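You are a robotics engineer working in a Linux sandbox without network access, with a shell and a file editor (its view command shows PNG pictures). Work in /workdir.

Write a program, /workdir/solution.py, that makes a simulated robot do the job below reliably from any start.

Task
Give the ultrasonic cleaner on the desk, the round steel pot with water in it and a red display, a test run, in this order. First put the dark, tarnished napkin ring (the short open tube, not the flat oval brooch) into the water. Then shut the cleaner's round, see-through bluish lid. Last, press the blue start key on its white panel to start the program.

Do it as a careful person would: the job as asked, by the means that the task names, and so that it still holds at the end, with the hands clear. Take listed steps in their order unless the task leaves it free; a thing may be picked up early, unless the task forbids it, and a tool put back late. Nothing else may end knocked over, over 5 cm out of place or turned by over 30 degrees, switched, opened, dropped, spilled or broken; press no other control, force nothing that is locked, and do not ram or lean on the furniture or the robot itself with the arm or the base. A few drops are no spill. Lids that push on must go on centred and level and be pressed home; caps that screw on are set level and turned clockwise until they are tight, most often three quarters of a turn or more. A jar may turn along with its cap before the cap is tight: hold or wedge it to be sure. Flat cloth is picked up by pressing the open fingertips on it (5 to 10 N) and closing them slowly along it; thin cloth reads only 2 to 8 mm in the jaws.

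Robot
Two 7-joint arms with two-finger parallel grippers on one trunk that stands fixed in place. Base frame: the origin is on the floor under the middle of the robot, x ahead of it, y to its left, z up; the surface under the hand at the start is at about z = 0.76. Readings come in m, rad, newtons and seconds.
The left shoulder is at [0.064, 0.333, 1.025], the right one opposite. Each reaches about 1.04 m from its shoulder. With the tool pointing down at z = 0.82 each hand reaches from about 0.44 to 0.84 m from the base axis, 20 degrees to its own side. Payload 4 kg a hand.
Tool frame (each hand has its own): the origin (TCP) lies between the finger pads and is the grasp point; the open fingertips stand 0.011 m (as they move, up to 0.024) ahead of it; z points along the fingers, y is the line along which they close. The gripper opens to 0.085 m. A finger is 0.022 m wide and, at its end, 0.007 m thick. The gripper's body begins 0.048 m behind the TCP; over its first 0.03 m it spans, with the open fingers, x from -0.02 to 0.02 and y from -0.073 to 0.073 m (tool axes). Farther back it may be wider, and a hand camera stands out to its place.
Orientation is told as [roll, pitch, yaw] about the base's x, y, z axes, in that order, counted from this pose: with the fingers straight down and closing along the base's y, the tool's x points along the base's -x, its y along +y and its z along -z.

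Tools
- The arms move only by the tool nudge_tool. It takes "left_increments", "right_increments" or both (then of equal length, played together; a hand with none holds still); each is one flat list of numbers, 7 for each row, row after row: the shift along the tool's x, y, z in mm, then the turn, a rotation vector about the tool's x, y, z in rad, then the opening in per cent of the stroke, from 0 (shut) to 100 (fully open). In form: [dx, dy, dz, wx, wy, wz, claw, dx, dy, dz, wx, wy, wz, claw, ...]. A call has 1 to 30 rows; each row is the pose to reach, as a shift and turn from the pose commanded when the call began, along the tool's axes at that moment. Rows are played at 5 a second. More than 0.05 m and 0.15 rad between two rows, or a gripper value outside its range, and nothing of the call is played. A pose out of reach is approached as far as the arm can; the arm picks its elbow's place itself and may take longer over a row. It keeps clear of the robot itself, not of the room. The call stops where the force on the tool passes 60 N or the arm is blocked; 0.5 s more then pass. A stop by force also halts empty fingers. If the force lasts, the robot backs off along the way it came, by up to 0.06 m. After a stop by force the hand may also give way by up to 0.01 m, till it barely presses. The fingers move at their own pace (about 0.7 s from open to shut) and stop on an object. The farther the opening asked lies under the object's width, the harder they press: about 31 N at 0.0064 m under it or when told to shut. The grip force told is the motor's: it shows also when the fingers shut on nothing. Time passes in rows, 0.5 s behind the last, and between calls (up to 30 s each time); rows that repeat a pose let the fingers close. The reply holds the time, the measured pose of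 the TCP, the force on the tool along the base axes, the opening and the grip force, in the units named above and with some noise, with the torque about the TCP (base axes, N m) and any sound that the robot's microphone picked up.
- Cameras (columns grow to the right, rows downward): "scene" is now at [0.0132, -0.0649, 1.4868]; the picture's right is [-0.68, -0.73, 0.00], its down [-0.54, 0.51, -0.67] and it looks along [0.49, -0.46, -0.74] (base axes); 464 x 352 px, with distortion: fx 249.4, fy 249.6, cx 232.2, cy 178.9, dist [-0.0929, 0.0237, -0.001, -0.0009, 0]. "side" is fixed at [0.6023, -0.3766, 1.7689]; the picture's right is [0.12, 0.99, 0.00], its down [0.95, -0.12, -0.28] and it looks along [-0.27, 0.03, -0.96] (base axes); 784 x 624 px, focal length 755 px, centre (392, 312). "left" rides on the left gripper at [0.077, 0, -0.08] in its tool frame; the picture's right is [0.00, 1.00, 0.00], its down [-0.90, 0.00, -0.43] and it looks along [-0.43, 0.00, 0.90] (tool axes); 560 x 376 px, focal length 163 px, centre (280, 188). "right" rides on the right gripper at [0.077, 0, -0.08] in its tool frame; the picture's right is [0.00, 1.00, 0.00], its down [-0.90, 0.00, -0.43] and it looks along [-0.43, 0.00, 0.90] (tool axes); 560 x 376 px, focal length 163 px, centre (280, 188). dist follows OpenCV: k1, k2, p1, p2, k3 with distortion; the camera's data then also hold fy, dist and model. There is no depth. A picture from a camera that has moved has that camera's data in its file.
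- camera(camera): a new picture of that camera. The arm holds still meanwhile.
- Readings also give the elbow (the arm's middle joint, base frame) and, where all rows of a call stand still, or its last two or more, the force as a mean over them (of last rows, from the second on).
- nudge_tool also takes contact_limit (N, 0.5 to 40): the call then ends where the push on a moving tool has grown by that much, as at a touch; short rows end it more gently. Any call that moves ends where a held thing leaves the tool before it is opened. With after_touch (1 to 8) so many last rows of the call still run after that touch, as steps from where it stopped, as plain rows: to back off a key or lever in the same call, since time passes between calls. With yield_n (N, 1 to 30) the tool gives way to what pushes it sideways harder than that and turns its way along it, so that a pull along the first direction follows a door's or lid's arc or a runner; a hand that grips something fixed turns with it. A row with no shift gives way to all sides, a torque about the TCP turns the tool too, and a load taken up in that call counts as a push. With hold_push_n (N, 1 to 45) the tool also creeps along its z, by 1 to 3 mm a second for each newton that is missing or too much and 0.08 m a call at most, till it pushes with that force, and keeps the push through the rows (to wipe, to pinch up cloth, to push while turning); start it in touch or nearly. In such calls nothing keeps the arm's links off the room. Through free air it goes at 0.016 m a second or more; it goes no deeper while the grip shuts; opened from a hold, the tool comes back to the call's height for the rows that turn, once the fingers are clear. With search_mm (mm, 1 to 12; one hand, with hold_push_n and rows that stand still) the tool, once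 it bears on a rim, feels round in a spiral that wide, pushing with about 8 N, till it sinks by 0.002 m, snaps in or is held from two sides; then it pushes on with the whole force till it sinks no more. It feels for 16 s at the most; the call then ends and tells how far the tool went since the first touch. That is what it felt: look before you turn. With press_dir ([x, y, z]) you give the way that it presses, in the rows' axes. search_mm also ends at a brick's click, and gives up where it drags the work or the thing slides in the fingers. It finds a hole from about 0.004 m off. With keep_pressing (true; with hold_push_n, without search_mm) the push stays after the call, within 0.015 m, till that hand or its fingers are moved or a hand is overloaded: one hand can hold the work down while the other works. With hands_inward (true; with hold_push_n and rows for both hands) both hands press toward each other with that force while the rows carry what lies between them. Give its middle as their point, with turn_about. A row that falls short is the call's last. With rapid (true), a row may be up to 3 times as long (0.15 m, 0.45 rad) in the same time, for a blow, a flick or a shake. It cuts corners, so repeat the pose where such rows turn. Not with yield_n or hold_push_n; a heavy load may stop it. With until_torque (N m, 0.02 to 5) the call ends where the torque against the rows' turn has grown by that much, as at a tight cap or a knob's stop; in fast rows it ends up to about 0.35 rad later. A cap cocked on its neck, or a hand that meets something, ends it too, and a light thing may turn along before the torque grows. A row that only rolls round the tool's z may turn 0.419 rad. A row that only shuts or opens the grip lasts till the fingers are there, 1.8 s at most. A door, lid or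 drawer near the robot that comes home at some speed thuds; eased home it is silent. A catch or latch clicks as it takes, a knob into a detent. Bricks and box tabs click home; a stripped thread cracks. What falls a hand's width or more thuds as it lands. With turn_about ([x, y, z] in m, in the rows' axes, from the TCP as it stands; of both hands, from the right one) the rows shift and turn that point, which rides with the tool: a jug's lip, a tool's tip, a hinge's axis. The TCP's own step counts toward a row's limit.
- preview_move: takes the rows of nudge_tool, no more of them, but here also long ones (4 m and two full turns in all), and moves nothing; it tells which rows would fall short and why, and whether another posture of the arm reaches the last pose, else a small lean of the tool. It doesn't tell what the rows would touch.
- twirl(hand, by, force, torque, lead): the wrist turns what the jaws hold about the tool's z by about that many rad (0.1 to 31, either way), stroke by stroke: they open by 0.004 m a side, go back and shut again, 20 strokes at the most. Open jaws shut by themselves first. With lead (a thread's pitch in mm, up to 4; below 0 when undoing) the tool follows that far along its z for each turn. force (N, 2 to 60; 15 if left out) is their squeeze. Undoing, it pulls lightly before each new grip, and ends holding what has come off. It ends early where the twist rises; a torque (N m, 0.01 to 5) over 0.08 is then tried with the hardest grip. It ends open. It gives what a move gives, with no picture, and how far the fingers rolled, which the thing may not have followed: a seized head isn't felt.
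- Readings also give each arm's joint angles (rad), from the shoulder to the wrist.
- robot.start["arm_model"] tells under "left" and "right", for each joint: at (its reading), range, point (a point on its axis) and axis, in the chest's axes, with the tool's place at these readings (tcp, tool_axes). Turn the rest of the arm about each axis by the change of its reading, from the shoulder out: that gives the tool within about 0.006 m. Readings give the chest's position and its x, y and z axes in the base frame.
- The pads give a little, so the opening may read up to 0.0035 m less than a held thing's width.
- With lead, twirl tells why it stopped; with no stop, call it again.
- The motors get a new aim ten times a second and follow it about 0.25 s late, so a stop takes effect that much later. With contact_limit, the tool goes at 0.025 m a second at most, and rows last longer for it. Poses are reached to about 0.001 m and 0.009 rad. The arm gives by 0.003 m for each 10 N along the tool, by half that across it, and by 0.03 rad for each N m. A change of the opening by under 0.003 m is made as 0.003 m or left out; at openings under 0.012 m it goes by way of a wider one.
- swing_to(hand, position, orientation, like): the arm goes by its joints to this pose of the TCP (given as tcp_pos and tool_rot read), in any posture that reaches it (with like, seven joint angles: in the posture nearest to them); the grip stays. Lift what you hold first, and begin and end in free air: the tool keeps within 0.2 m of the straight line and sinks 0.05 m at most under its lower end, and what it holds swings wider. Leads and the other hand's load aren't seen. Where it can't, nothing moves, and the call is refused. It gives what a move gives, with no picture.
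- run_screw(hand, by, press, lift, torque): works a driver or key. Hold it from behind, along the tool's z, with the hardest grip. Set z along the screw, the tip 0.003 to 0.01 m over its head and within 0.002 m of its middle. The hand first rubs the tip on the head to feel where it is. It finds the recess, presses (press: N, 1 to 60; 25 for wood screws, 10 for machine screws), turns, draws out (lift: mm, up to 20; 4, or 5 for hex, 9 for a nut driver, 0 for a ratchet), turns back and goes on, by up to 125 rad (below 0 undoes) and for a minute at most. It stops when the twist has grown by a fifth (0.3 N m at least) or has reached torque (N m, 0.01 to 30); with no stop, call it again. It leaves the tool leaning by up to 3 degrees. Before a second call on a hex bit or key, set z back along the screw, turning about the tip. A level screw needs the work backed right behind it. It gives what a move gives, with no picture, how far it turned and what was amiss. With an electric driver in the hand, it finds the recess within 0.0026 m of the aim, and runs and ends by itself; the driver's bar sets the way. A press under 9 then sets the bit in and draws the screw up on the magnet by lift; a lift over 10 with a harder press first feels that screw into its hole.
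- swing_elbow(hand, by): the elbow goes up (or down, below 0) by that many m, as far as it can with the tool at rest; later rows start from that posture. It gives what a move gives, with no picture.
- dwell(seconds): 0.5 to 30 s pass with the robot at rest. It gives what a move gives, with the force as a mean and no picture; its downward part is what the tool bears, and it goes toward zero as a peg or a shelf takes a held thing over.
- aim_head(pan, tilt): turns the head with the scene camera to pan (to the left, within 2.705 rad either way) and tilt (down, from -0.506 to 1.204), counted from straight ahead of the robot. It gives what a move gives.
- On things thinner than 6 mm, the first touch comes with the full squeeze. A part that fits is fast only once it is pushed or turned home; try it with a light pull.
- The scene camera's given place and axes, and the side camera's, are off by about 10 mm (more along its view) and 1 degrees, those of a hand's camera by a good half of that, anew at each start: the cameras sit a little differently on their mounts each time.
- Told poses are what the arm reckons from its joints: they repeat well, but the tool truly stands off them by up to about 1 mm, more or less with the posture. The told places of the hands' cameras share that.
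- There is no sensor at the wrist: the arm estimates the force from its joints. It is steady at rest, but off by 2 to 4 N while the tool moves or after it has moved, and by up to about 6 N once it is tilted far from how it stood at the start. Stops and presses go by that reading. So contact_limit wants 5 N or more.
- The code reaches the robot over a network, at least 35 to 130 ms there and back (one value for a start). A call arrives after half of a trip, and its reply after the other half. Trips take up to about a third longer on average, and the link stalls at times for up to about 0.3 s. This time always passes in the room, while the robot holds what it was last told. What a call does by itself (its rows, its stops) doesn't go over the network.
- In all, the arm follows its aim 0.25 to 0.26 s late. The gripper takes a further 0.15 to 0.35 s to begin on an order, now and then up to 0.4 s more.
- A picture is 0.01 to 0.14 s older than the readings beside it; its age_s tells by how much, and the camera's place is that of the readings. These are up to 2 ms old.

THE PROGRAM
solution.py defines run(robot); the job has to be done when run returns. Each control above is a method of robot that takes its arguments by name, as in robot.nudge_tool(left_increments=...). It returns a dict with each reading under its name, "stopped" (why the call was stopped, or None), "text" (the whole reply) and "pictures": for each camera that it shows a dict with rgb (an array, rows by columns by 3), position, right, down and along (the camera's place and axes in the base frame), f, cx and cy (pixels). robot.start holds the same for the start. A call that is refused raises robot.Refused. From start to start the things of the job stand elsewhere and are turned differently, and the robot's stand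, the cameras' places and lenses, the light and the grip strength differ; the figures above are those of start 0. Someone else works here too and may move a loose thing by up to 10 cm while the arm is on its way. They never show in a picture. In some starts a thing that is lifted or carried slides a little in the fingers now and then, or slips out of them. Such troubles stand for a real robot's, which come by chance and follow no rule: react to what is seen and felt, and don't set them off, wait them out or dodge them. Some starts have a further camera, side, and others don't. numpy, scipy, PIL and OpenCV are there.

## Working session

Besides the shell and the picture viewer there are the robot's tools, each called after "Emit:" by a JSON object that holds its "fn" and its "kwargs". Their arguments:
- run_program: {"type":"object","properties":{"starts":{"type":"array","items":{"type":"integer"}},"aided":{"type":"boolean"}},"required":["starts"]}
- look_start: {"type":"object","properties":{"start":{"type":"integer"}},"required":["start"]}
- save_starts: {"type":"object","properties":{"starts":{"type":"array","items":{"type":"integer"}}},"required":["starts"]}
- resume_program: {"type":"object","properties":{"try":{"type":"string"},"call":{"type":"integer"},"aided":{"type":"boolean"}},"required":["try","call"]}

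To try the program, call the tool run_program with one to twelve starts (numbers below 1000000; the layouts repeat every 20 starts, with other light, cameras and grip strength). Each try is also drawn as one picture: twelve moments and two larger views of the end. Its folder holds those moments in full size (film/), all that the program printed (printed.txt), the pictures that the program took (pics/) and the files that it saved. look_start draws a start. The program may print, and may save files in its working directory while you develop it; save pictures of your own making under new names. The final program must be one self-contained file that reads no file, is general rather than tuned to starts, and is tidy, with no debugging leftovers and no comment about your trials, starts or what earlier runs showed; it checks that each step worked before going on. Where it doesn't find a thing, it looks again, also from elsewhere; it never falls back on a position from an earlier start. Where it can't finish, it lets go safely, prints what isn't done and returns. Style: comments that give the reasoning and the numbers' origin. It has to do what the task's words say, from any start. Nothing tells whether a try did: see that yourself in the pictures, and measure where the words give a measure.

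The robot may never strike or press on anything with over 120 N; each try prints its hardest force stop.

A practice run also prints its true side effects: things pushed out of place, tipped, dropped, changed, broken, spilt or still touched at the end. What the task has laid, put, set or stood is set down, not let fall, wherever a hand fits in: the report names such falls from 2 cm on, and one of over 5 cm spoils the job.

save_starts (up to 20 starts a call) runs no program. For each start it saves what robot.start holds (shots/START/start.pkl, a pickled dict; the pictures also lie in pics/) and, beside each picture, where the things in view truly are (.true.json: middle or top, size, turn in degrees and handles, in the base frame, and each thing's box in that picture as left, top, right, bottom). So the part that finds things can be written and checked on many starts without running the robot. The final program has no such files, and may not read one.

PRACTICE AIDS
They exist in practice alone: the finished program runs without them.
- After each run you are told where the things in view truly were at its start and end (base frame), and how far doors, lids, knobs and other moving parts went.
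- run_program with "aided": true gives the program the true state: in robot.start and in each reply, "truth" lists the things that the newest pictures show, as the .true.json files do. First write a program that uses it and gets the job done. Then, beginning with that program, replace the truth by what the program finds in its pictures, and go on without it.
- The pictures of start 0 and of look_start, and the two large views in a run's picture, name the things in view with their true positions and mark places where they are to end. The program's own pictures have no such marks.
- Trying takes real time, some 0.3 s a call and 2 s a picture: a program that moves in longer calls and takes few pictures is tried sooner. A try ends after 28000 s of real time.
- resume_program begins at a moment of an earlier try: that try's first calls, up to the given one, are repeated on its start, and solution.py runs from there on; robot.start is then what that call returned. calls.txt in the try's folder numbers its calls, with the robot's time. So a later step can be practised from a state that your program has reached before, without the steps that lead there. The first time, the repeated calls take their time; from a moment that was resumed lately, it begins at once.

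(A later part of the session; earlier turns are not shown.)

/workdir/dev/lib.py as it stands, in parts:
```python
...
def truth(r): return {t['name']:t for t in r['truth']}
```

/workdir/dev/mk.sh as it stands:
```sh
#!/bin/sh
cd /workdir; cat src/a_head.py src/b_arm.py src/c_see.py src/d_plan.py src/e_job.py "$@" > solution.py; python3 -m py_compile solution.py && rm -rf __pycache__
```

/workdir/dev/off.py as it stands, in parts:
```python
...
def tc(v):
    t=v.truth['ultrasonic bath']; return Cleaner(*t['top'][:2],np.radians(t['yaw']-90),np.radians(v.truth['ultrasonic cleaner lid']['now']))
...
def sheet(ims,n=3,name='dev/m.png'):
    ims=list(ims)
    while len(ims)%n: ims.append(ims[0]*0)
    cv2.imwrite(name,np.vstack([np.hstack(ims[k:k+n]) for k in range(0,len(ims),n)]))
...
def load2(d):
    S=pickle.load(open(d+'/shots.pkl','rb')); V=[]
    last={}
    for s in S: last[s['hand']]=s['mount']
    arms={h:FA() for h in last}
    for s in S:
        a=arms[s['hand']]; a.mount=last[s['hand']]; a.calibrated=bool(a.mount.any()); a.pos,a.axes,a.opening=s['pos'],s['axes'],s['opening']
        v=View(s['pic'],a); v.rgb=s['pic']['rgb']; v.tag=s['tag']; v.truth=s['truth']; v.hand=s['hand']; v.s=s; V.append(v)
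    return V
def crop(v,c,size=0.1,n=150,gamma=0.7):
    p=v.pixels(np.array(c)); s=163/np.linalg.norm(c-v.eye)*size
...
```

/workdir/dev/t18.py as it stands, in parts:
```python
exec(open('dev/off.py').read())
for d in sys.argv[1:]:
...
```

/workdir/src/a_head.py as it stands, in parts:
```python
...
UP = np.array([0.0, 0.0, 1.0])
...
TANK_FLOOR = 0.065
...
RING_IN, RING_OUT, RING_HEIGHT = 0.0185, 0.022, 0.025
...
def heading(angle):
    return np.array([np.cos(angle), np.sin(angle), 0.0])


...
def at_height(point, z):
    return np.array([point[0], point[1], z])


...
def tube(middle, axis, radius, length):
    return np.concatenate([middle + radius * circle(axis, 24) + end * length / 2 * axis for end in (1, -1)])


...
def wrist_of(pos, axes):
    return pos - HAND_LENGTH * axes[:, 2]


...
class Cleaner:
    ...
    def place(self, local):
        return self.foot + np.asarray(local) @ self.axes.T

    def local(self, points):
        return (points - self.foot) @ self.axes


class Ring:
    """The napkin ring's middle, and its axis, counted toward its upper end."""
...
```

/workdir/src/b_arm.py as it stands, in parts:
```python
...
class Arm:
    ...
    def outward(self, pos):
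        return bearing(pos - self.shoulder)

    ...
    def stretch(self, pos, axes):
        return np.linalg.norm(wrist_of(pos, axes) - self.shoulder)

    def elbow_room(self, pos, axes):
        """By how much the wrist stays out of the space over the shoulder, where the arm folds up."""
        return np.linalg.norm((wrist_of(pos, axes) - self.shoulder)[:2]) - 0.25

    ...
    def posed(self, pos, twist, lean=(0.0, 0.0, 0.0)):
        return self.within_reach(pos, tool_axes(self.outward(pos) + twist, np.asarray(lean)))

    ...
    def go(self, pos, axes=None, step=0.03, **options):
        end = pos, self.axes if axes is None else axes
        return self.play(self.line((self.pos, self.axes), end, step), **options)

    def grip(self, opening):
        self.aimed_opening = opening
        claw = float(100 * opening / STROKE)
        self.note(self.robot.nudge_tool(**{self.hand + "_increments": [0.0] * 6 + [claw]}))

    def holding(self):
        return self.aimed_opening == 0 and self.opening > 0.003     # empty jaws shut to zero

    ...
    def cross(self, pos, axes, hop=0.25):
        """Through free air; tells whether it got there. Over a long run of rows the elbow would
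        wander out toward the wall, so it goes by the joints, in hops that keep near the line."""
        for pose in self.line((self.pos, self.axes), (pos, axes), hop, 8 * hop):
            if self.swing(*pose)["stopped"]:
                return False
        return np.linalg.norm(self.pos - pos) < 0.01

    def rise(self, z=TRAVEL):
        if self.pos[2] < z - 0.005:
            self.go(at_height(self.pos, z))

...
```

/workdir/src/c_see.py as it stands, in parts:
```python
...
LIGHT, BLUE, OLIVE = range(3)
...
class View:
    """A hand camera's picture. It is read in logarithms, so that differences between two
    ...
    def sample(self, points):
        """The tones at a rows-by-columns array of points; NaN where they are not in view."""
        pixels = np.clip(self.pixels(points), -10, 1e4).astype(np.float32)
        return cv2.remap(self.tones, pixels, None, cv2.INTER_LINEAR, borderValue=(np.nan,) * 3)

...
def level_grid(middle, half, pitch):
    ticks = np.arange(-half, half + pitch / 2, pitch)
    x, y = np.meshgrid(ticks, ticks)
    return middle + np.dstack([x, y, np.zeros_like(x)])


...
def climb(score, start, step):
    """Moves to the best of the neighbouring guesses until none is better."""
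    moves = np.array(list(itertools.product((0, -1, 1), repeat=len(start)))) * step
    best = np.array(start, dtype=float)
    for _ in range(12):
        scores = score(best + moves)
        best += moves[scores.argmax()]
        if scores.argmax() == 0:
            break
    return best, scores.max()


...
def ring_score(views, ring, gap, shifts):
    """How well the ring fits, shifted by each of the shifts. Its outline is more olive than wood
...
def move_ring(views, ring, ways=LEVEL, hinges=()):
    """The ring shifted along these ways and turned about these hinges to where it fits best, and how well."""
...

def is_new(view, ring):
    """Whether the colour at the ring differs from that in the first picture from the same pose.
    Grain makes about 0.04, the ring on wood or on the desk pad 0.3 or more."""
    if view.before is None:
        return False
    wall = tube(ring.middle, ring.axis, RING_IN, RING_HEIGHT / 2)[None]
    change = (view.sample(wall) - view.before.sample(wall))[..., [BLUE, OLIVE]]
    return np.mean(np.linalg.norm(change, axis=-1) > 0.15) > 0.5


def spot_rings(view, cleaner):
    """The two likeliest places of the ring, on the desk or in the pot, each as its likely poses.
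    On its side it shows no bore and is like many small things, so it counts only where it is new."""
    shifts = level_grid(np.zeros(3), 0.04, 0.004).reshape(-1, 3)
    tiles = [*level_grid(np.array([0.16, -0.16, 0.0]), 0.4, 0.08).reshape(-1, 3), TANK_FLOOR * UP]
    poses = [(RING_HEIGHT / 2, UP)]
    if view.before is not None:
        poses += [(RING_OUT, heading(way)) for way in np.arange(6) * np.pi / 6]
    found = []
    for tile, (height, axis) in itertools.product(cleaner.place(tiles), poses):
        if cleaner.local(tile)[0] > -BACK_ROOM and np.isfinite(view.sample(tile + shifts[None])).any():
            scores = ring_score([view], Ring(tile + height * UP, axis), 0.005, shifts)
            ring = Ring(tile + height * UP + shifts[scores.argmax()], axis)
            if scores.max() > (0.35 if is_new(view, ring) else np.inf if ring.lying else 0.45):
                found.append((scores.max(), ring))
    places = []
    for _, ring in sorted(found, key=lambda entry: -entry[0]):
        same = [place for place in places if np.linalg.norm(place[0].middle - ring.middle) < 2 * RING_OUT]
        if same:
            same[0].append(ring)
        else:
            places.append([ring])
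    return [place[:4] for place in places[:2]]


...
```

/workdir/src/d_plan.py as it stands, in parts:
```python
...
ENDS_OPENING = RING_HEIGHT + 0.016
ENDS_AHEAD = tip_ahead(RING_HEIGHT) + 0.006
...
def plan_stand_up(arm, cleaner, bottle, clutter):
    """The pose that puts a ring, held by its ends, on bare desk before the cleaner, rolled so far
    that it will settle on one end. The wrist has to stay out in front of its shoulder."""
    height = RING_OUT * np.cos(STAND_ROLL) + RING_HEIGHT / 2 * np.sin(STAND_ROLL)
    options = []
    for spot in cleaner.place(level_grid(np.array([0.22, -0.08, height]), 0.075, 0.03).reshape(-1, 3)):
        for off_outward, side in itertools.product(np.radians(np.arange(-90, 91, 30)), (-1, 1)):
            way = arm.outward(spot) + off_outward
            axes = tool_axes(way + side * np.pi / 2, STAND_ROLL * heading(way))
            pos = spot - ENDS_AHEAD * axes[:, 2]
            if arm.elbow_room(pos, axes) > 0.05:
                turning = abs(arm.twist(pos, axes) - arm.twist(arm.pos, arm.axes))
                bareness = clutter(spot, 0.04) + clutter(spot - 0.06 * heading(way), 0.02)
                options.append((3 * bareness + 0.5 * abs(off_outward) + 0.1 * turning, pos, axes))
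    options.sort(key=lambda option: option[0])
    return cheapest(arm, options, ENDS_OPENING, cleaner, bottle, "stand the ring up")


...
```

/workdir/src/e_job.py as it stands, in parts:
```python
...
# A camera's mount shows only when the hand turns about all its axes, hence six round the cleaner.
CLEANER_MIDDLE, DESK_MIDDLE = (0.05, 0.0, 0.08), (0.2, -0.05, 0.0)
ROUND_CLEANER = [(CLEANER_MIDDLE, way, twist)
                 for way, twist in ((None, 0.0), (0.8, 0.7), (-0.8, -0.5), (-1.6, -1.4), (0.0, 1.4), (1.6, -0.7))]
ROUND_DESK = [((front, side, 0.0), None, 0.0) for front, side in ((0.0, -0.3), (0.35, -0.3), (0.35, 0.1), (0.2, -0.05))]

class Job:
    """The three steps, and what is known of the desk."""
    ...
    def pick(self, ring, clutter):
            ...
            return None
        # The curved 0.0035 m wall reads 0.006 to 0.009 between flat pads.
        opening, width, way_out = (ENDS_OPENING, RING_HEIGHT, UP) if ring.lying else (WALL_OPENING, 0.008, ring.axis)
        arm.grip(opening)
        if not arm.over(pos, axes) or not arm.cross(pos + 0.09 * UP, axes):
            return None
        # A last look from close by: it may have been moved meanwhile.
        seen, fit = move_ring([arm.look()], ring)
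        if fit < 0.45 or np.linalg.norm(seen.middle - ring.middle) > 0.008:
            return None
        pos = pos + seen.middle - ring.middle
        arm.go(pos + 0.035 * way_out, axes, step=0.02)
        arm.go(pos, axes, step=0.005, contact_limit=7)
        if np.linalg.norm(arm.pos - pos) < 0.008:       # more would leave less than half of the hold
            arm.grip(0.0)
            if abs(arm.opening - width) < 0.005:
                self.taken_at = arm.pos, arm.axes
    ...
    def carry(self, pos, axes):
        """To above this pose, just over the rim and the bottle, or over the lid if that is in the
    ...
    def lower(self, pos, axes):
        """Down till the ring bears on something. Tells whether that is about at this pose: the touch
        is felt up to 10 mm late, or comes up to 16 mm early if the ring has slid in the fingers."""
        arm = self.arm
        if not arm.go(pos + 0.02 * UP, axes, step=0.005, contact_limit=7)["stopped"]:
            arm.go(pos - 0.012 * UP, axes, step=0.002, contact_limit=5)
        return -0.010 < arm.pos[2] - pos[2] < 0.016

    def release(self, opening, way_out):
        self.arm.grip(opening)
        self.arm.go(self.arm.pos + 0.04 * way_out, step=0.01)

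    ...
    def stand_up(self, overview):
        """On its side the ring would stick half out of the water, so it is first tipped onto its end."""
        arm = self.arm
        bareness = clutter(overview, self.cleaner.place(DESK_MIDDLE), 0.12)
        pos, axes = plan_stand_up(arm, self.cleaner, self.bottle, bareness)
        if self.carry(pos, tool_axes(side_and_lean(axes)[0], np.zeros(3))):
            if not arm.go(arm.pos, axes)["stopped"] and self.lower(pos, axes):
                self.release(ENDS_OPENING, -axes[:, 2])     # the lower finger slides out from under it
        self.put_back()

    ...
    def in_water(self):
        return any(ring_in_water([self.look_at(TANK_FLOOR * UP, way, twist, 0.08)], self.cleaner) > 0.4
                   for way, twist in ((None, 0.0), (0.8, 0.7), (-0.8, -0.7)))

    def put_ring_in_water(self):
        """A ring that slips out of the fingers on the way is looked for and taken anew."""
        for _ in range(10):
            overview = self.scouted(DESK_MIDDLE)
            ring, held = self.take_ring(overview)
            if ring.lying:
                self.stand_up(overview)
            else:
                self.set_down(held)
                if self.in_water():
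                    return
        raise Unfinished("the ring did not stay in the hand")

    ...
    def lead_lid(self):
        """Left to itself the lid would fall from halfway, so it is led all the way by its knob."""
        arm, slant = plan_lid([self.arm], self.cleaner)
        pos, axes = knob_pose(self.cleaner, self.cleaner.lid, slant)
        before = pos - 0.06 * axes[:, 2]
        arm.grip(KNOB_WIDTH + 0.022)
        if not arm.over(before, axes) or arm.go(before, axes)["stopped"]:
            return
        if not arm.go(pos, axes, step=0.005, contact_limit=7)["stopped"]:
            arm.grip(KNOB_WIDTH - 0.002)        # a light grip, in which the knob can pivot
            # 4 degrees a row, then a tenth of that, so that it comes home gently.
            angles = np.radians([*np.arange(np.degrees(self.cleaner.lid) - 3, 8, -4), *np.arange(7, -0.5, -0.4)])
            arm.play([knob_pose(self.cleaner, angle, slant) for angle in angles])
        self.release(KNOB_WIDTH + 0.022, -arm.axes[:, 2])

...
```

```bash
cd /workdir && python3 - <<'E'
s=open('dev/off.py').read()
s=s.replace("""v=View(s['pic'],a); v.rgb=s['pic']['rgb']; v.tag=s['tag']; v.truth=s['truth']; v.hand=s['hand']; v.s=s; V.append(v)
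    return V
def crop""","""v=View(s['pic'],a); a.views.append(v); v.rgb=s['pic']['rgb']; v.tag=s['tag']; v.truth=s['truth']; v.hand=s['hand']; v.s=s; V.append(v)
    return V
def crop""")
open('dev/off.py','w').write(s)
E
cat > dev/t19.py <<'E'
exec(open('dev/off.py').read())
import warnings; warnings.simplefilter('ignore')
def nov(view,ring,h):
    wall=tube(ring.middle,ring.axis,RING_IN,RING_HEIGHT/2)[None]
    sh=level_grid(np.zeros(3),h,0.002).reshape(-1,1,3)
    ch=np.linalg.norm((view.sample(wall)-view.before.sample(wall+sh))[...,[BLUE,OLIVE]],axis=-1)
    return np.median(np.nan_to_num(ch),axis=1).min()
_n=is_new; is_new=lambda v,r: v.before is not None
for d in ['runs/015_start22','runs/015_start37','runs/012_start7','runs/012_start19']:
    V=load2(d); F=[]
    for i,v in enumerate(V):
        if 'scouted/look_at' in v.tag and v.before is not None and i<75:
            c=np.array(V[min(i+3,len(V)-1)].truth['napkin ring']['centre']); cl=tc(v)
            shifts=level_grid(np.zeros(3),0.04,0.004).reshape(-1,3)
            best=None
            for tile in cl.place(level_grid(np.array([0.16,-0.16,0]),0.4,0.08).reshape(-1,3)):
                if cl.local(tile)[0]<-0.19 or not np.isfinite(v.sample(tile+shifts[None])).any(): continue
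                for hh,ax in [(0.0125,UP)]+[(0.022,heading(w)) for w in np.arange(6)*np.pi/6]:
                    sc=ring_score([v],Ring(tile+hh*UP,ax),0.005,shifts); r=Ring(tile+hh*UP+shifts[sc.argmax()],ax)
                    if sc.max()>0.35:
                        e=(sc.max(),nov(v,r,0),nov(v,r,0.006),nov(v,r,0.01),r.lying,i,*cl.local(r.middle)[:2])
                        if np.linalg.norm(r.middle-c)<0.04:
                            if best is None or e[0]>best[0]: best=e
                        else: F.append(e)
            if best: print(d,'true',np.array(best))
    F=np.array(F); print(d,'false n',len(F),'max',F[:,1:4].max(0),'>0.1:',(F[:,1:4]>0.1).sum(0)); print(F[np.argsort(-F[:,3])[:3]])
is_new=_n
for d in sorted(glob.glob('runs/015*')):
    V=load2(d); v=[u for u in V if 'in_water/look_at' in u.tag and '/in_water' in u.tag][-1]; c=np.array(v.truth['napkin ring']['centre'])
    r,f=move_ring([v],Ring(c,UP)); print(d,'in pot fit %.2f'%f,1e3*(r.middle-c), 'coarse %.2f'%ring_score([v],Ring(c,UP),0.005,np.zeros((1,3)))[0])
E
python3 dev/t19.py
```

```text
runs/015_start22 true [ 0.527  0.     0.     0.     1.    32.     0.289 -0.312]
runs/015_start22 true [ 0.831  0.419  0.4    0.398  0.    39.     0.295 -0.323]
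runs/015_start22 false n 368 max [0.279 0.137 0.125] >0.1: [92 28 20]
[[ 0.441  0.187  0.125  0.125  1.    32.    -0.185  0.06 ]
 [ 0.428  0.156  0.127  0.123  1.    32.    -0.18   0.066]
 [ 0.409  0.123  0.123  0.121  1.    32.    -0.18  -0.072]]
runs/015_start37 true [ 0.459  0.331  0.291  0.277  1.    24.     0.025 -0.111]
runs/015_start37 true [ 0.674  0.277  0.255  0.236  0.    32.     0.209 -0.088]
runs/015_start37 true [ 0.655  0.236  0.222  0.219  0.    40.     0.212 -0.091]
runs/015_start37 true [ 0.694  0.269  0.245  0.241  0.    48.     0.208 -0.088]
runs/015_start37 false n 242 max [0.081 0.068 0.068] >0.1: [0 0 0]
[[ 0.351  0.081  0.068  0.068  1.    24.    -0.194 -0.063]
 [ 0.394  0.067  0.065  0.065  1.    48.     0.031  0.083]
 [ 0.399  0.075  0.065  0.065  1.    40.    -0.197 -0.066]]
runs/012_start7 true [ 0.695  0.425  0.405  0.404  1.    18.     0.084 -0.208]
runs/012_start7 true [ 0.698  0.427  0.414  0.4    1.    23.     0.08  -0.22 ]
runs/012_start7 true [ 0.789  0.32   0.284  0.284  0.    28.     0.2   -0.104]
runs/012_start7 true [ 0.687  0.272  0.234  0.212  0.    36.     0.092 -0.16 ]
runs/012_start7 true [ 0.691  0.196  0.167  0.147  0.    44.     0.052 -0.188]
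runs/012_start7 false n 525 max [0.152 0.142 0.142] >0.1: [81 33 29]
[[ 0.463  0.143  0.142  0.142  1.    36.    -0.188  0.132]
 [ 0.452  0.152  0.135  0.135  1.    28.    -0.172  0.   ]
 [ 0.436  0.125  0.12   0.12   1.    44.    -0.184  0.14 ]]
runs/012_start19 false n 910 max [0.145 0.126 0.125] >0.1: [33  8  8]
[[ 0.48   0.14   0.126  0.125  1.    67.    -0.183  0.086]
 [ 0.431  0.128  0.12   0.12   1.    67.    -0.183  0.086]
 [ 0.462  0.145  0.112  0.112  1.    67.    -0.188  0.091]]
runs/015_start20 in pot fit 0.19 [-4.833 -1.167  0.   ] coarse 0.02
runs/015_start22 in pot fit 0.14 [5.833 0.    0.   ] coarse -0.07
runs/015_start23 in pot fit 0.14 [5.    2.167 0.   ] coarse 0.04
runs/015_start24 in pot fit 0.13 [ 4.167 -2.833  0.   ] coarse -0.04
runs/015_start25 in pot fit 0.11 [ 6.333 -0.833  0.   ] coarse -0.10
runs/015_start33 in pot fit 0.15 [ 2.    -4.667  0.   ] coarse -0.01
runs/015_start36 in pot fit 0.16 [ 0.333 -3.167  0.   ] coarse 0.03
runs/015_start37 in pot fit 0.16 [ 3.    -3.667  0.   ] coarse 0.16
```

```bash
cd /workdir && python3 - <<'E'
p='src/c_see.py'; s=open(p).read()
a=s.index('def is_new('); b=s.index('def spot_rings(')
s=s[:a]+'''def is_new(view, ring):
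    """Whether the colour at the ring differs from that in the first picture from the same pose,
    however the two are shifted within 6 mm. Grain and shadows make up to 0.14, the ring 0.2 to 0.4."""
    if view.before is None:
        return False
    wall = tube(ring.middle, ring.axis, RING_IN, RING_HEIGHT / 2)[None]
    shifts = level_grid(np.zeros(3), 0.006, 0.002).reshape(-1, 1, 3)
    change = np.nan_to_num(view.sample(wall) - view.before.sample(wall + shifts))
    return np.median(np.linalg.norm(change[..., [BLUE, OLIVE]], axis=-1), axis=1).min() > 0.16


'''+s[b:]
s=s.replace('''            if scores.max() > (0.35 if is_new(view, ring) else np.inf if ring.lying else 0.45):
                found.append((scores.max(), ring))''','''            if scores.max() > 0.35 and is_new(view, ring):
                found.append((scores.max() + 1, ring))
            elif scores.max() > 0.45 and not ring.lying:
                found.append((scores.max(), ring))''')
open(p,'w').write(s)
p='src/e_job.py'; s=open(p).read()
s=s.replace("(0.05, 0.0, 0.08), (0.2, -0.05, 0.0)","(0.05, 0.0, 0.08), (0.2, -0.12, 0.0)")
s=s.replace("((0.0, -0.3), (0.35, -0.3), (0.35, 0.1), (0.2, -0.05))","((0.0, -0.3), (0.35, -0.35), (0.35, 0.1), (0.2, -0.12))")
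s=s.replace("if fit < 0.45 or np","if fit < (0.35 if ring.lying else 0.45) or np")
s=s.replace("*np.arange(7, -0.5, -0.4)","*np.arange(7, -1.6, -0.5)")
s=s.replace("# 4 degrees a row, then a tenth of that, so that it comes home gently.","# 4 degrees a row, then half of one to ease it home, and a little beyond as it lags by one.")
s=s.replace("for _ in range(10):\n            overview","for _ in range(12):\n            overview")
open(p,'w').write(s)
E
cat > dev/x4.py <<'E'

# ---- dev only: lay the ring on its side, then put it into the pot that way
_sd=Job.set_down; _su=Job.stand_up; N=[1,1]
def x_sd(self,held):
    arm=self.arm
    if not N[0]: return _sd(self,held)
    N[0]=0; p=self.cleaner.place([0.2,-0.12,0.055]); ax=arm.posed(p,0.0,1.2*heading(arm.outward(p)+(0.6 if arm.stretch(arm.pos,arm.axes)<0.55 else 0)))
    arm.rise(0.93); arm.cross(at_height(p,0.93),arm.posed(p,0.0),0.12); arm.go(arm.pos,ax); arm.go(p,ax,step=0.01); arm.grip(0.025); arm.go(arm.pos-0.04*arm.axes[:,2])
def x_su(self,ov):
    arm=self.arm
    if not N[1]: return _su(self,ov)
    N[1]=0; p=self.cleaner.place([0.005,0.005,TANK_FLOOR+RING_OUT]); ax=arm.posed(p+0.04*UP,0.4); pos=p-ENDS_AHEAD*ax[:,2]
    self.carry(pos,ax); self.lower(pos,ax); self.release(ENDS_OPENING,UP); print('lying in pot; in_water',self.in_water())
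Job.set_down=x_sd; Job.stand_up=x_su
Job.shut_lid=Job.press_start=lambda s:None
E
dev/mk.sh dev/spy.py dev/x4.py
```

```text
(no output)
```

Emit:
{"fn": "run_program", "kwargs": {"starts": [9,16], "aided": true}}

```text
start 9: the program ran to its end; ended at 156 s after 90 calls; force stops 0; side effects: none; picture: runs/016_start9/film.png
truly, at the start (base frame, m): napkin ring middle [0.507, -0.224, 0.773], turned 78.0 degrees; ultrasonic bath top [0.46, -0.474, 0.825], turned 180.0 degrees; ultrasonic cleaner lid middle [0.46, -0.559, 0.954], turned to 105.0 degrees (shut 0.0, open 105.0); ultrasonic cleaner start key middle [0.428, -0.396, 0.823], slid to -0.0 (shut 0.0, open 0.003); silver cleaner cap middle [0.315, -0.394, 0.881], turned 180.0 degrees; ultrasonic cleaner middle [0.46, -0.458, 0.823], turned 180.0 degrees; ultrasonic cleaner plug middle [0.46, -0.662, 0.827], turned -180.0 degrees; silver cleaner bottle middle [0.315, -0.394, 0.823], turned 180.0 degrees; ultrasonic cleaner cord middle [0.454, -0.599, 0.769]; brooch middle [0.4, -0.274, 0.767], turned 90.0 degrees; cell charger plug middle [0.72, -0.662, 0.827], turned -180.0 degrees; cell charger middle [0.72, -0.489, 0.774], turned 180.0 degrees; rechargeable cell middle [0.693, -0.314, 0.77], turned 180.0 degrees; cell charger cord middle [0.726, -0.612, 0.769]
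truly, at the end (base frame, m): napkin ring middle [0.455, -0.488, 0.838], turned 65.0 degrees; ultrasonic bath top [0.46, -0.474, 0.825], turned 180.0 degrees; ultrasonic cleaner lid middle [0.46, -0.559, 0.954], turned to 105.0 degrees (shut 0.0, open 105.0); ultrasonic cleaner start key middle [0.428, -0.396, 0.823], slid to -0.0 (shut 0.0, open 0.003); silver cleaner cap middle [0.315, -0.394, 0.881], turned 180.0 degrees; brooch middle [0.4, -0.274, 0.767], turned 90.0 degrees; silver cleaner bottle middle [0.315, -0.394, 0.823], turned 180.0 degrees; ultrasonic cleaner middle [0.46, -0.458, 0.823], turned 180.0 degrees
truly, parts that move: ultrasonic cleaner lid turns from 0 (shut) to 105 (open) degrees: 105 at the start, 105 to 105 on the way, 105 at the end; ultrasonic cleaner start key slides from 0 (shut) to 3 (open) mm: -0 at the start, -0 to -0 on the way, -0 at the end; telephone key erase slides from 0 (shut) to 3 (open) mm: -0 at the start, -0 to -0 on the way, -0 at the end; telephone key nine slides from 0 (shut) to 3 (open) mm: -0 at the start, -0 to -0 on the way, -0 at the end; telephone key six slides from 0 (shut) to 3 (open) mm: -0 at the start, -0 to -0 on the way, -0 at the end; telephone key zero slides from 0 (shut) to 3 (open) mm: -0 at the start, -0 to -0 on the way, -0 at the end; desk right side top drawer slides from 0 (shut) to 449 (open) mm: 0 at the start, 0 to 0 on the way, 0 at the end
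   #47 [t_ring_in_water/take_ring/pick] stopped in row 3 (right hand): the held thing left the tool; the comma []
   #50 [put_ring_in_water/x_sd] stopped in row 11 (right hand): the arm was blocked (upper arm on some []
   #51 [put_ring_in_water/x_sd] stopped in row 2 (right hand): the arm was blocked (upper arm on somet []
   #53 [put_ring_in_water/x_sd] stopped in row 2 (right hand): the arm was blocked (upper arm on somet []
The ring is in the water, the lid is shut and the cleaner is running.

start 16: the program ran to its end; ended at 213 s after 109 calls; force stops 0; side effects: none; picture: runs/016_start16/film.png
truly, at the start (base frame, m): napkin ring middle [0.535, 0.098, 0.773], turned -62.0 degrees; ultrasonic bath top [0.731, -0.081, 0.825], turned -135.0 degrees; ultrasonic cleaner lid middle [0.791, -0.141, 0.954], turned to 105.0 degrees (shut 0.0, open 105.0); ultrasonic cleaner start key middle [0.653, -0.048, 0.823], slid to -0.0 (shut 0.0, open 0.003); silver cleaner cap middle [0.572, -0.127, 0.881], turned -135.0 degrees
truly, at the end (base frame, m): napkin ring middle [0.737, -0.083, 0.838], turned 96.0 degrees; ultrasonic bath top [0.731, -0.081, 0.825], turned -135.0 degrees; ultrasonic cleaner lid middle [0.791, -0.141, 0.954], turned to 105.0 degrees (shut 0.0, open 105.0); ultrasonic cleaner start key middle [0.653, -0.048, 0.823], slid to -0.0 (shut 0.0, open 0.003); silver cleaner cap middle [0.572, -0.127, 0.881], turned -135.0 degrees; silver cleaner bottle middle [0.572, -0.127, 0.823], turned -135.0 degrees
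truly, parts that move: ultrasonic cleaner lid turns from 0 (shut) to 105 (open) degrees: 105 at the start, 105 to 105 on the way, 105 at the end; ultrasonic cleaner start key slides from 0 (shut) to 3 (open) mm: -0 at the start, -0 to -0 on the way, -0 at the end; desk right side top drawer slides from 0 (shut) to 449 (open) mm: 0 at the start, 0 to 0 on the way, 0 at the end; telephone key erase slides from 0 (shut) to 3 (open) mm: -0 at the start, -0 to -0 on the way, -0 at the end; telephone key nine slides from 0 (shut) to 3 (open) mm: -0 at the start, -0 to -0 on the way, -0 at the end; telephone key six slides from 0 (shut) to 3 (open) mm: -0 at the start, -0 to -0 on the way, -0 at the end; telephone key zero slides from 0 (shut) to 3 (open) mm: -0 at the start, -0 to -0 on the way, -0 at the end; telephone key three slides from 0 (shut) to 3 (open) mm: -0 at the start, -0 to -0 on the way, -0 at the end
   #52 [ring_in_water/in_water/look_at]  ['heard: thud']
The ring is in the water, the lid is shut and the cleaner is running.
```

```bash
cd /workdir && for s in 9 16; do echo == $s; tail -n +7 runs/016_start$s/log.txt | cut -c1-140 | head -40; done
```

```text
== 9
   #47 [t_ring_in_water/take_ring/pick] stopped in row 3 (right hand): the held thing left the tool; the comma []
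   #50 [put_ring_in_water/x_sd] stopped in row 11 (right hand): the arm was blocked (upper arm on some []
   #51 [put_ring_in_water/x_sd] stopped in row 2 (right hand): the arm was blocked (upper arm on somet []
   #53 [put_ring_in_water/x_sd] stopped in row 2 (right hand): the arm was blocked (upper arm on somet []
15 ring_in_water: 0.03
16 ring_in_water: 0.06
17 ring_in_water: 0.02
18 spot_rings: 1 tilt 0 (true 0) err [-1.8 -2.1 -0.5] new=0 | 1 tilt 0 (true 0) err [-221.1 -451.2   -0.5] new=0
21 fit_ring: 0.59 tilt 0 (true 0) err [ 1.2  0.2 -0.5]
21 cheapest: take the ring right lean 0 twist -17 room 110.9 loc [265.3 -56.2  32.5]
22 move_ring: 0.66 tilt 0 (true 0) err [ 0.1 -4.1 -0.5]
22 grip: 0 -> 7.3
22 cheapest: go into the pot right lean 0 twist -0 room 9.3 loc [ 4.4  1.1 97.1]
23 fit_cleaner: 1/1 lid 105 shift [-1.4 -1.8] err [ 0.  -2.6] 1.2
   #83 [lower] touch []
23 lower: True dz -1.3 open 6.7
24 ring_in_water: 0.99
== 16
   #52 [ring_in_water/in_water/look_at]  ['heard: thud']
15 ring_in_water: 0.03
16 ring_in_water: 0.10
17 ring_in_water: 0.01
18 spot_rings: 4 tilt 90 (true 16) err [-5.2 -0.7  4. ] new=1 | 2 tilt 0 (true 16) err [-304.7 -384.    -5.5] new=0
24 fit_cleaner: 17/6 lid 105 shift [ 4.6 -6.6] err [ 1.7 -1.1] 0.1
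27 fit_ring: 0.58 tilt 23 (true 16) err [ 1.   0.3 -0.8]
27 cheapest: take the ring left lean 14 twist 12 room 232.7 loc [ 192.1 -331.9   34. ]
28 move_ring: 0.69 tilt 23 (true 16) err [ 0.6 -2.2 -0.8]
28 grip: 0 -> 9.2
28 cheapest: go into the pot left lean 19 twist -60 room 11.9 loc [-10.8 -11.1 107.6]
29 fit_cleaner: 1/1 lid 105 shift [1.  1.4] err [2.8 0.3] 1.0
   #101 [lower] touch []
29 lower: True dz -3.0 open 8.4
30 ring_in_water: 0.96
```

```bash
cd /workdir; python3 - <<'E'
p='src/e_job.py'; s=open(p).read()
s=s.replace('''            if not arm.go(arm.pos, axes)["stopped"] and self.lower(pos, axes):''','''            if arm.cross(arm.pos, axes, hop=0.04) and self.lower(pos, axes):''')
open(p,'w').write(s)
p='src/d_plan.py'; s=open(p).read()
s=s.replace("if arm.elbow_room(pos, axes) > 0.05:","if arm.elbow_room(pos, axes) > 0.05 and cleaner.local(wrist_of(pos, axes))[0] > 0.1:")
s=s.replace("The wrist has to stay out in front of its shoulder.","The wrist keeps off its shoulder and off the wall.")
s=s.replace("    options.sort(key=lambda option: option[0])\n","")
open(p,'w').write(s)
E
cat > dev/x4.py <<'E'

# ---- dev only: lay the ring on its side, then put it into the pot that way
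_sd=Job.set_down; _su=Job.stand_up; N=[1,1]
def x_sd(self,held):
    arm=self.arm
    if not N[0]: return _sd(self,held)
    p=self.cleaner.place([0.27,-0.15,0.02]); ax=arm.posed(p,0.0,1.15*heading(arm.outward(p)-0.5*(arm.stretch(arm.pos,arm.axes)<0.6)*(-arm.sign)))
    arm.rise(0.86)
    if not (arm.holding() and arm.cross(at_height(p,0.86),arm.posed(p,0.0),0.12) and arm.cross(arm.pos,ax,0.04)): return
    N[0]=0; arm.go(p,ax,step=0.004,contact_limit=6); arm.grip(0.025); arm.go(arm.pos-0.04*arm.axes[:,2],step=0.005)
def x_su(self,ov):
    arm=self.arm
    if not N[1]: return _su(self,ov)
    p=self.cleaner.place([0.005,0.005,TANK_FLOOR+RING_OUT]); ax=arm.posed(p+0.04*UP,0.4); pos=p-ENDS_AHEAD*ax[:,2]
    if self.carry(pos,ax): N[1]=0; self.lower(pos,ax); self.release(ENDS_OPENING,UP); print('lying in pot; in_water',self.in_water())
Job.set_down=x_sd; Job.stand_up=x_su
Job.shut_lid=Job.press_start=lambda s:None
E
dev/mk.sh dev/spy.py dev/x4.py
```

```text
(no output)
```

Emit:
{"fn": "run_program", "kwargs": {"starts": [20,36], "aided": true}}

```text
start 20: the program ran to its end; ended at 419 s after 234 calls; force stops 0; side effects: note was pushed out of place; picture: runs/017_start20/film.png
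truly, at the start (base frame, m): napkin ring middle [0.543, -0.248, 0.773], turned -71.0 degrees; ultrasonic bath top [0.46, -0.474, 0.825], turned 180.0 degrees; ultrasonic cleaner lid middle [0.46, -0.559, 0.954], turned to 105.0 degrees (shut 0.0, open 105.0); ultrasonic cleaner start key middle [0.428, -0.396, 0.823], slid to -0.0 (shut 0.0, open 0.003); silver cleaner cap middle [0.315, -0.394, 0.881], turned 180.0 degrees; silver cleaner bottle middle [0.315, -0.394, 0.823], turned 180.0 degrees; ultrasonic cleaner middle [0.46, -0.458, 0.823], turned 180.0 degrees
truly, at the end (base frame, m): napkin ring middle [0.466, -0.487, 0.838], turned 27.0 degrees; ultrasonic bath top [0.46, -0.474, 0.825], turned 180.0 degrees; ultrasonic cleaner lid middle [0.46, -0.559, 0.954], turned to 105.0 degrees (shut 0.0, open 105.0); ultrasonic cleaner start key middle [0.428, -0.396, 0.823], slid to -0.0 (shut 0.0, open 0.003); silver cleaner cap middle [0.315, -0.394, 0.881], turned 180.0 degrees; brooch middle [0.4, -0.274, 0.767], turned 90.0 degrees; silver cleaner bottle middle [0.315, -0.394, 0.823], turned 180.0 degrees; ultrasonic cleaner middle [0.46, -0.458, 0.823], turned 180.0 degrees
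truly, parts that move: ultrasonic cleaner lid turns from 0 (shut) to 105 (open) degrees: 105 at the start, 105 to 105 on the way, 105 at the end; ultrasonic cleaner start key slides from 0 (shut) to 3 (open) mm: -0 at the start, -0 to -0 on the way, -0 at the end; telephone key erase slides from 0 (shut) to 3 (open) mm: -0 at the start, -0 to -0 on the way, -0 at the end; telephone key nine slides from 0 (shut) to 3 (open) mm: -0 at the start, -0 to -0 on the way, -0 at the end; telephone key six slides from 0 (shut) to 3 (open) mm: -0 at the start, -0 to -0 on the way, -0 at the end; telephone key zero slides from 0 (shut) to 3 (open) mm: -0 at the start, -0 to -0 on the way, -0 at the end; desk right side top drawer slides from 0 (shut) to 449 (open) mm: 0 at the start, 0 to 0 on the way, 0 at the end; telephone key three slides from 0 (shut) to 3 (open) mm: -0 at the start, -0 to -0 on the way, -0 at the end
   #77 [ring_in_water/in_water/look_at]  ['heard: thud']
lying in pot; in_water False
   [put_ring_in_water/x_su/stand_up] REFUSED swing_to it found no way there; nothing moved
The ring is in the water, the lid is shut and the cleaner is running.

start 36: the program ran to its end; ended at 282 s after 153 calls; force stops 0; side effects: none; picture: runs/017_start36/film.png
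truly, at the start (base frame, m): napkin ring middle [0.535, 0.098, 0.773], turned -62.0 degrees; ultrasonic bath top [0.731, -0.081, 0.825], turned -135.0 degrees; ultrasonic cleaner lid middle [0.791, -0.141, 0.954], turned to 105.0 degrees (shut 0.0, open 105.0); ultrasonic cleaner start key middle [0.653, -0.048, 0.823], slid to -0.0 (shut 0.0, open 0.003); silver cleaner cap middle [0.572, -0.127, 0.881], turned -135.0 degrees; silver cleaner bottle middle [0.572, -0.127, 0.823], turned -135.0 degrees; brooch middle [0.547, 0.018, 0.767], turned 135.0 degrees; ultrasonic cleaner middle [0.719, -0.069, 0.823], turned -135.0 degrees
truly, at the end (base frame, m): napkin ring middle [0.733, -0.079, 0.838], turned -178.0 degrees; ultrasonic bath top [0.731, -0.081, 0.825], turned -135.0 degrees; ultrasonic cleaner lid middle [0.791, -0.141, 0.954], turned to 105.0 degrees (shut 0.0, open 105.0); ultrasonic cleaner start key middle [0.653, -0.048, 0.823], slid to -0.0 (shut 0.0, open 0.003); silver cleaner cap middle [0.572, -0.127, 0.881], turned -135.0 degrees; silver cleaner bottle middle [0.572, -0.127, 0.823], turned -135.0 degrees
truly, parts that move: ultrasonic cleaner lid turns from 0 (shut) to 105 (open) degrees: 105 at the start, 105 to 105 on the way, 105 at the end; ultrasonic cleaner start key slides from 0 (shut) to 3 (open) mm: -0 at the start, -0 to -0 on the way, -0 at the end; desk right side top drawer slides from 0 (shut) to 449 (open) mm: 0 at the start, 0 to 0 on the way, 0 at the end; telephone key erase slides from 0 (shut) to 3 (open) mm: -0 at the start, -0 to -0 on the way, -0 at the end; telephone key nine slides from 0 (shut) to 3 (open) mm: -0 at the start, -0 to -0 on the way, -0 at the end; telephone key zero slides from 0 (shut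) to 3 (open) mm: -0 at the start, -0 to -0 on the way, -0 at the end; telephone key six slides from 0 (shut) to 3 (open) mm: -0 at the start, -0 to -0 on the way, -0 at the end; telephone key eight slides from 0 (shut) to 3 (open) mm: -0 at the start, -0 to -0 on the way, -0 at the end
   [put_ring_in_water/x_sd] REFUSED swing_to it found no way there; nothing moved
   [put_ring_in_water/x_sd] REFUSED swing_to it found no way there; nothing moved
   #56 [ring_in_water/in_water/look_at]  ['heard: thud']
The ring is in the water, the lid is shut and the cleaner is running.
```

```bash
cd /workdir && for s in 20 36; do echo == $s; tail -n +7 runs/017_start$s/log.txt | cut -c1-140 | head -36; done
```

```text
== 20
15 spot_rings: 4 tilt 0 (true 0) err [-2.5  5.2 -0.5] new=1 | 1 tilt 0 (true 0) err [-284.4 -171.    -0.5] new=0
18 fit_ring: 0.64 tilt 0 (true 0) err [ 0.9 -0.  -0.5]
18 cheapest: take the ring right lean 0 twist 2 room 132.8 loc [285.5 -72.9  32.5]
19 move_ring: 0.71 tilt 0 (true 0) err [-1.1 -2.  -0.5]
19 grip: 0 -> 7.2
   #73 [x_sd] touch []
   #77 [ring_in_water/in_water/look_at]  ['heard: thud']
20 ring_in_water: 0.01
21 ring_in_water: 0.06
22 ring_in_water: -0.01
23 spot_rings: 1 tilt 0 (true 90) err [-188.2 -497.7   -8.5] new=0 | 1 tilt 0 (true 90) err [-652.2 -527.9   -8.5] new=0
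26 fit_ring: 0.32 tilt 0 (true 90) err [-195.2 -497.8   -8.5]
29 fit_ring: 0.16 tilt 0 (true 90) err [-657.5 -519.9   -8.5]
30 spot_rings: 1 tilt 0 (true 90) err [-708.4 -193.    -8.5] new=0 | 1 tilt 0 (true 90) err [-707.3 -277.    -8.5] new=0
33 fit_ring: 0.23 tilt 25 (true 90) err [-652.3 -218.7   47.2]
36 fit_ring: 0.20 tilt 20 (true 90) err [-658.1 -283.6   40.3]
37 spot_rings: none
38 spot_rings: none
39 spot_rings: 2 tilt 0 (true 90) err [-212.4 -170.7   -8.5] new=0
42 fit_ring: 0.31 tilt 0 (true 90) err [-192.2 -176.4   -8.5]
43 spot_rings: 1 tilt 0 (true 90) err [-260.2 -478.7   -8.5] new=0
46 fit_ring: 0.39 tilt 58 (true 90) err [-248.7 -499.4    0.7]
47 spot_rings: 4 tilt 90 (true 90) err [1.5 8.4 1. ] new=1 | 2 tilt 0 (true 90) err [-212.4 -174.7   -8.5] new=0
50 fit_ring: 0.50 tilt 90 (true 90) err [ 1.  -0.8  1. ]
50 cheapest: take the fallen ring right lean 45 twist -59 room 351.8 loc [ 324.8 -467.    43.2]
51 move_ring: 0.43 tilt 90 (true 90) err [-3.7 -2.1  1. ]
51 grip: 0 -> 24.9
   #164 [lower] touch []
51 lower: True dz 1.7 open 24.9
52 ring_in_water: 0.09
53 ring_in_water: 0.10
54 ring_in_water: 0.10
55 spot_rings: 4 tilt 90 (true 90) err [-36.2 -58.9 -64. ] new=1 | 3 tilt 90 (true 90) err [ 6.7 -2.9  1. ] new=1
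58 fit_ring: 0.67 tilt 81 (true 90) err [-0.9 -0.8  0.3]
58 cheapest: take the fallen ring right lean 11 twist 20 room 9.6 loc [-12.   -0.3 115.8]
59 move_ring: 0.76 tilt 81 (true 90) err [-3.  -3.   0.3]
== 36
   [put_ring_in_water/x_sd] REFUSED swing_to it found no way there; nothing moved
   [put_ring_in_water/x_sd] REFUSED swing_to it found no way there; nothing moved
   #52 [x_sd] touch []
   #56 [ring_in_water/in_water/look_at]  ['heard: thud']
15 ring_in_water: 0.02
16 ring_in_water: 0.04
17 ring_in_water: 0.00
18 spot_rings: 1 tilt 0 (true 0) err [-18.1 -16.6  -0.5] new=0
24 fit_cleaner: 16/6 lid 105 shift [ 1.  -0.2] err [2.  1.5] 1.3
27 fit_ring: 0.20 tilt 0 (true 0) err [-32.4 -18.3  -0.5]
28 spot_rings: 1 tilt 0 (true 0) err [  91.2 -392.2   -0.5] new=0
31 fit_ring: 0.07 tilt 0 (true 0) err [  88.2 -390.1   -0.5]
32 spot_rings: none
33 spot_rings: 1 tilt 0 (true 0) err [-33.8 -23.5  -0.5] new=0
36 fit_ring: 0.20 tilt 0 (true 0) err [-31.2 -20.7  -0.5]
37 spot_rings: 4 tilt 0 (true 0) err [ 2.2  0.5 -0.5] new=1 | 1 tilt 90 (true 0) err [-25.8 -43.5   9. ] new=1
40 fit_ring: 0.71 tilt 0 (true 0) err [ 0.2  0.8 -0.5]
40 cheapest: take the ring left lean 17 twist -1 room 236.8 loc [ 173.6 -355.4   31.8]
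41 move_ring: 0.89 tilt 0 (true 0) err [ 0.2 -1.4 -0.5]
41 grip: 0 -> 8.3
41 cheapest: go into the pot left lean 18 twist -60 room 12.4 loc [ -8.5 -13.7 107.6]
42 fit_cleaner: 3/1 lid 105 shift [-3.  -0.1] err [-1.   1.4] 1.2
   #145 [lower] touch []
42 lower: True dz -2.8 open 8.0
43 ring_in_water: 1.00
```

```bash
cd /workdir && python3 - <<'E'
exec(open('dev/off.py').read())
V=load2('runs/017_start20')
c=np.array(V[50].truth['napkin ring']['centre'])
print(c,[ (i,V[i].truth['note']['centre']) for i in (3,10,23,30,46,47,50,51,52,55,60,len(V)-1) if 'note' in V[i].truth])
sheet([crop(V[i],c,0.35,380) for i in (10,47,51)]+[cv2.resize(V[i].rgb[...,::-1],(380,380)) for i in (47,51,len(V)-8)],3)
E
```

```text
[ 0.943 -0.148  0.781] []
```

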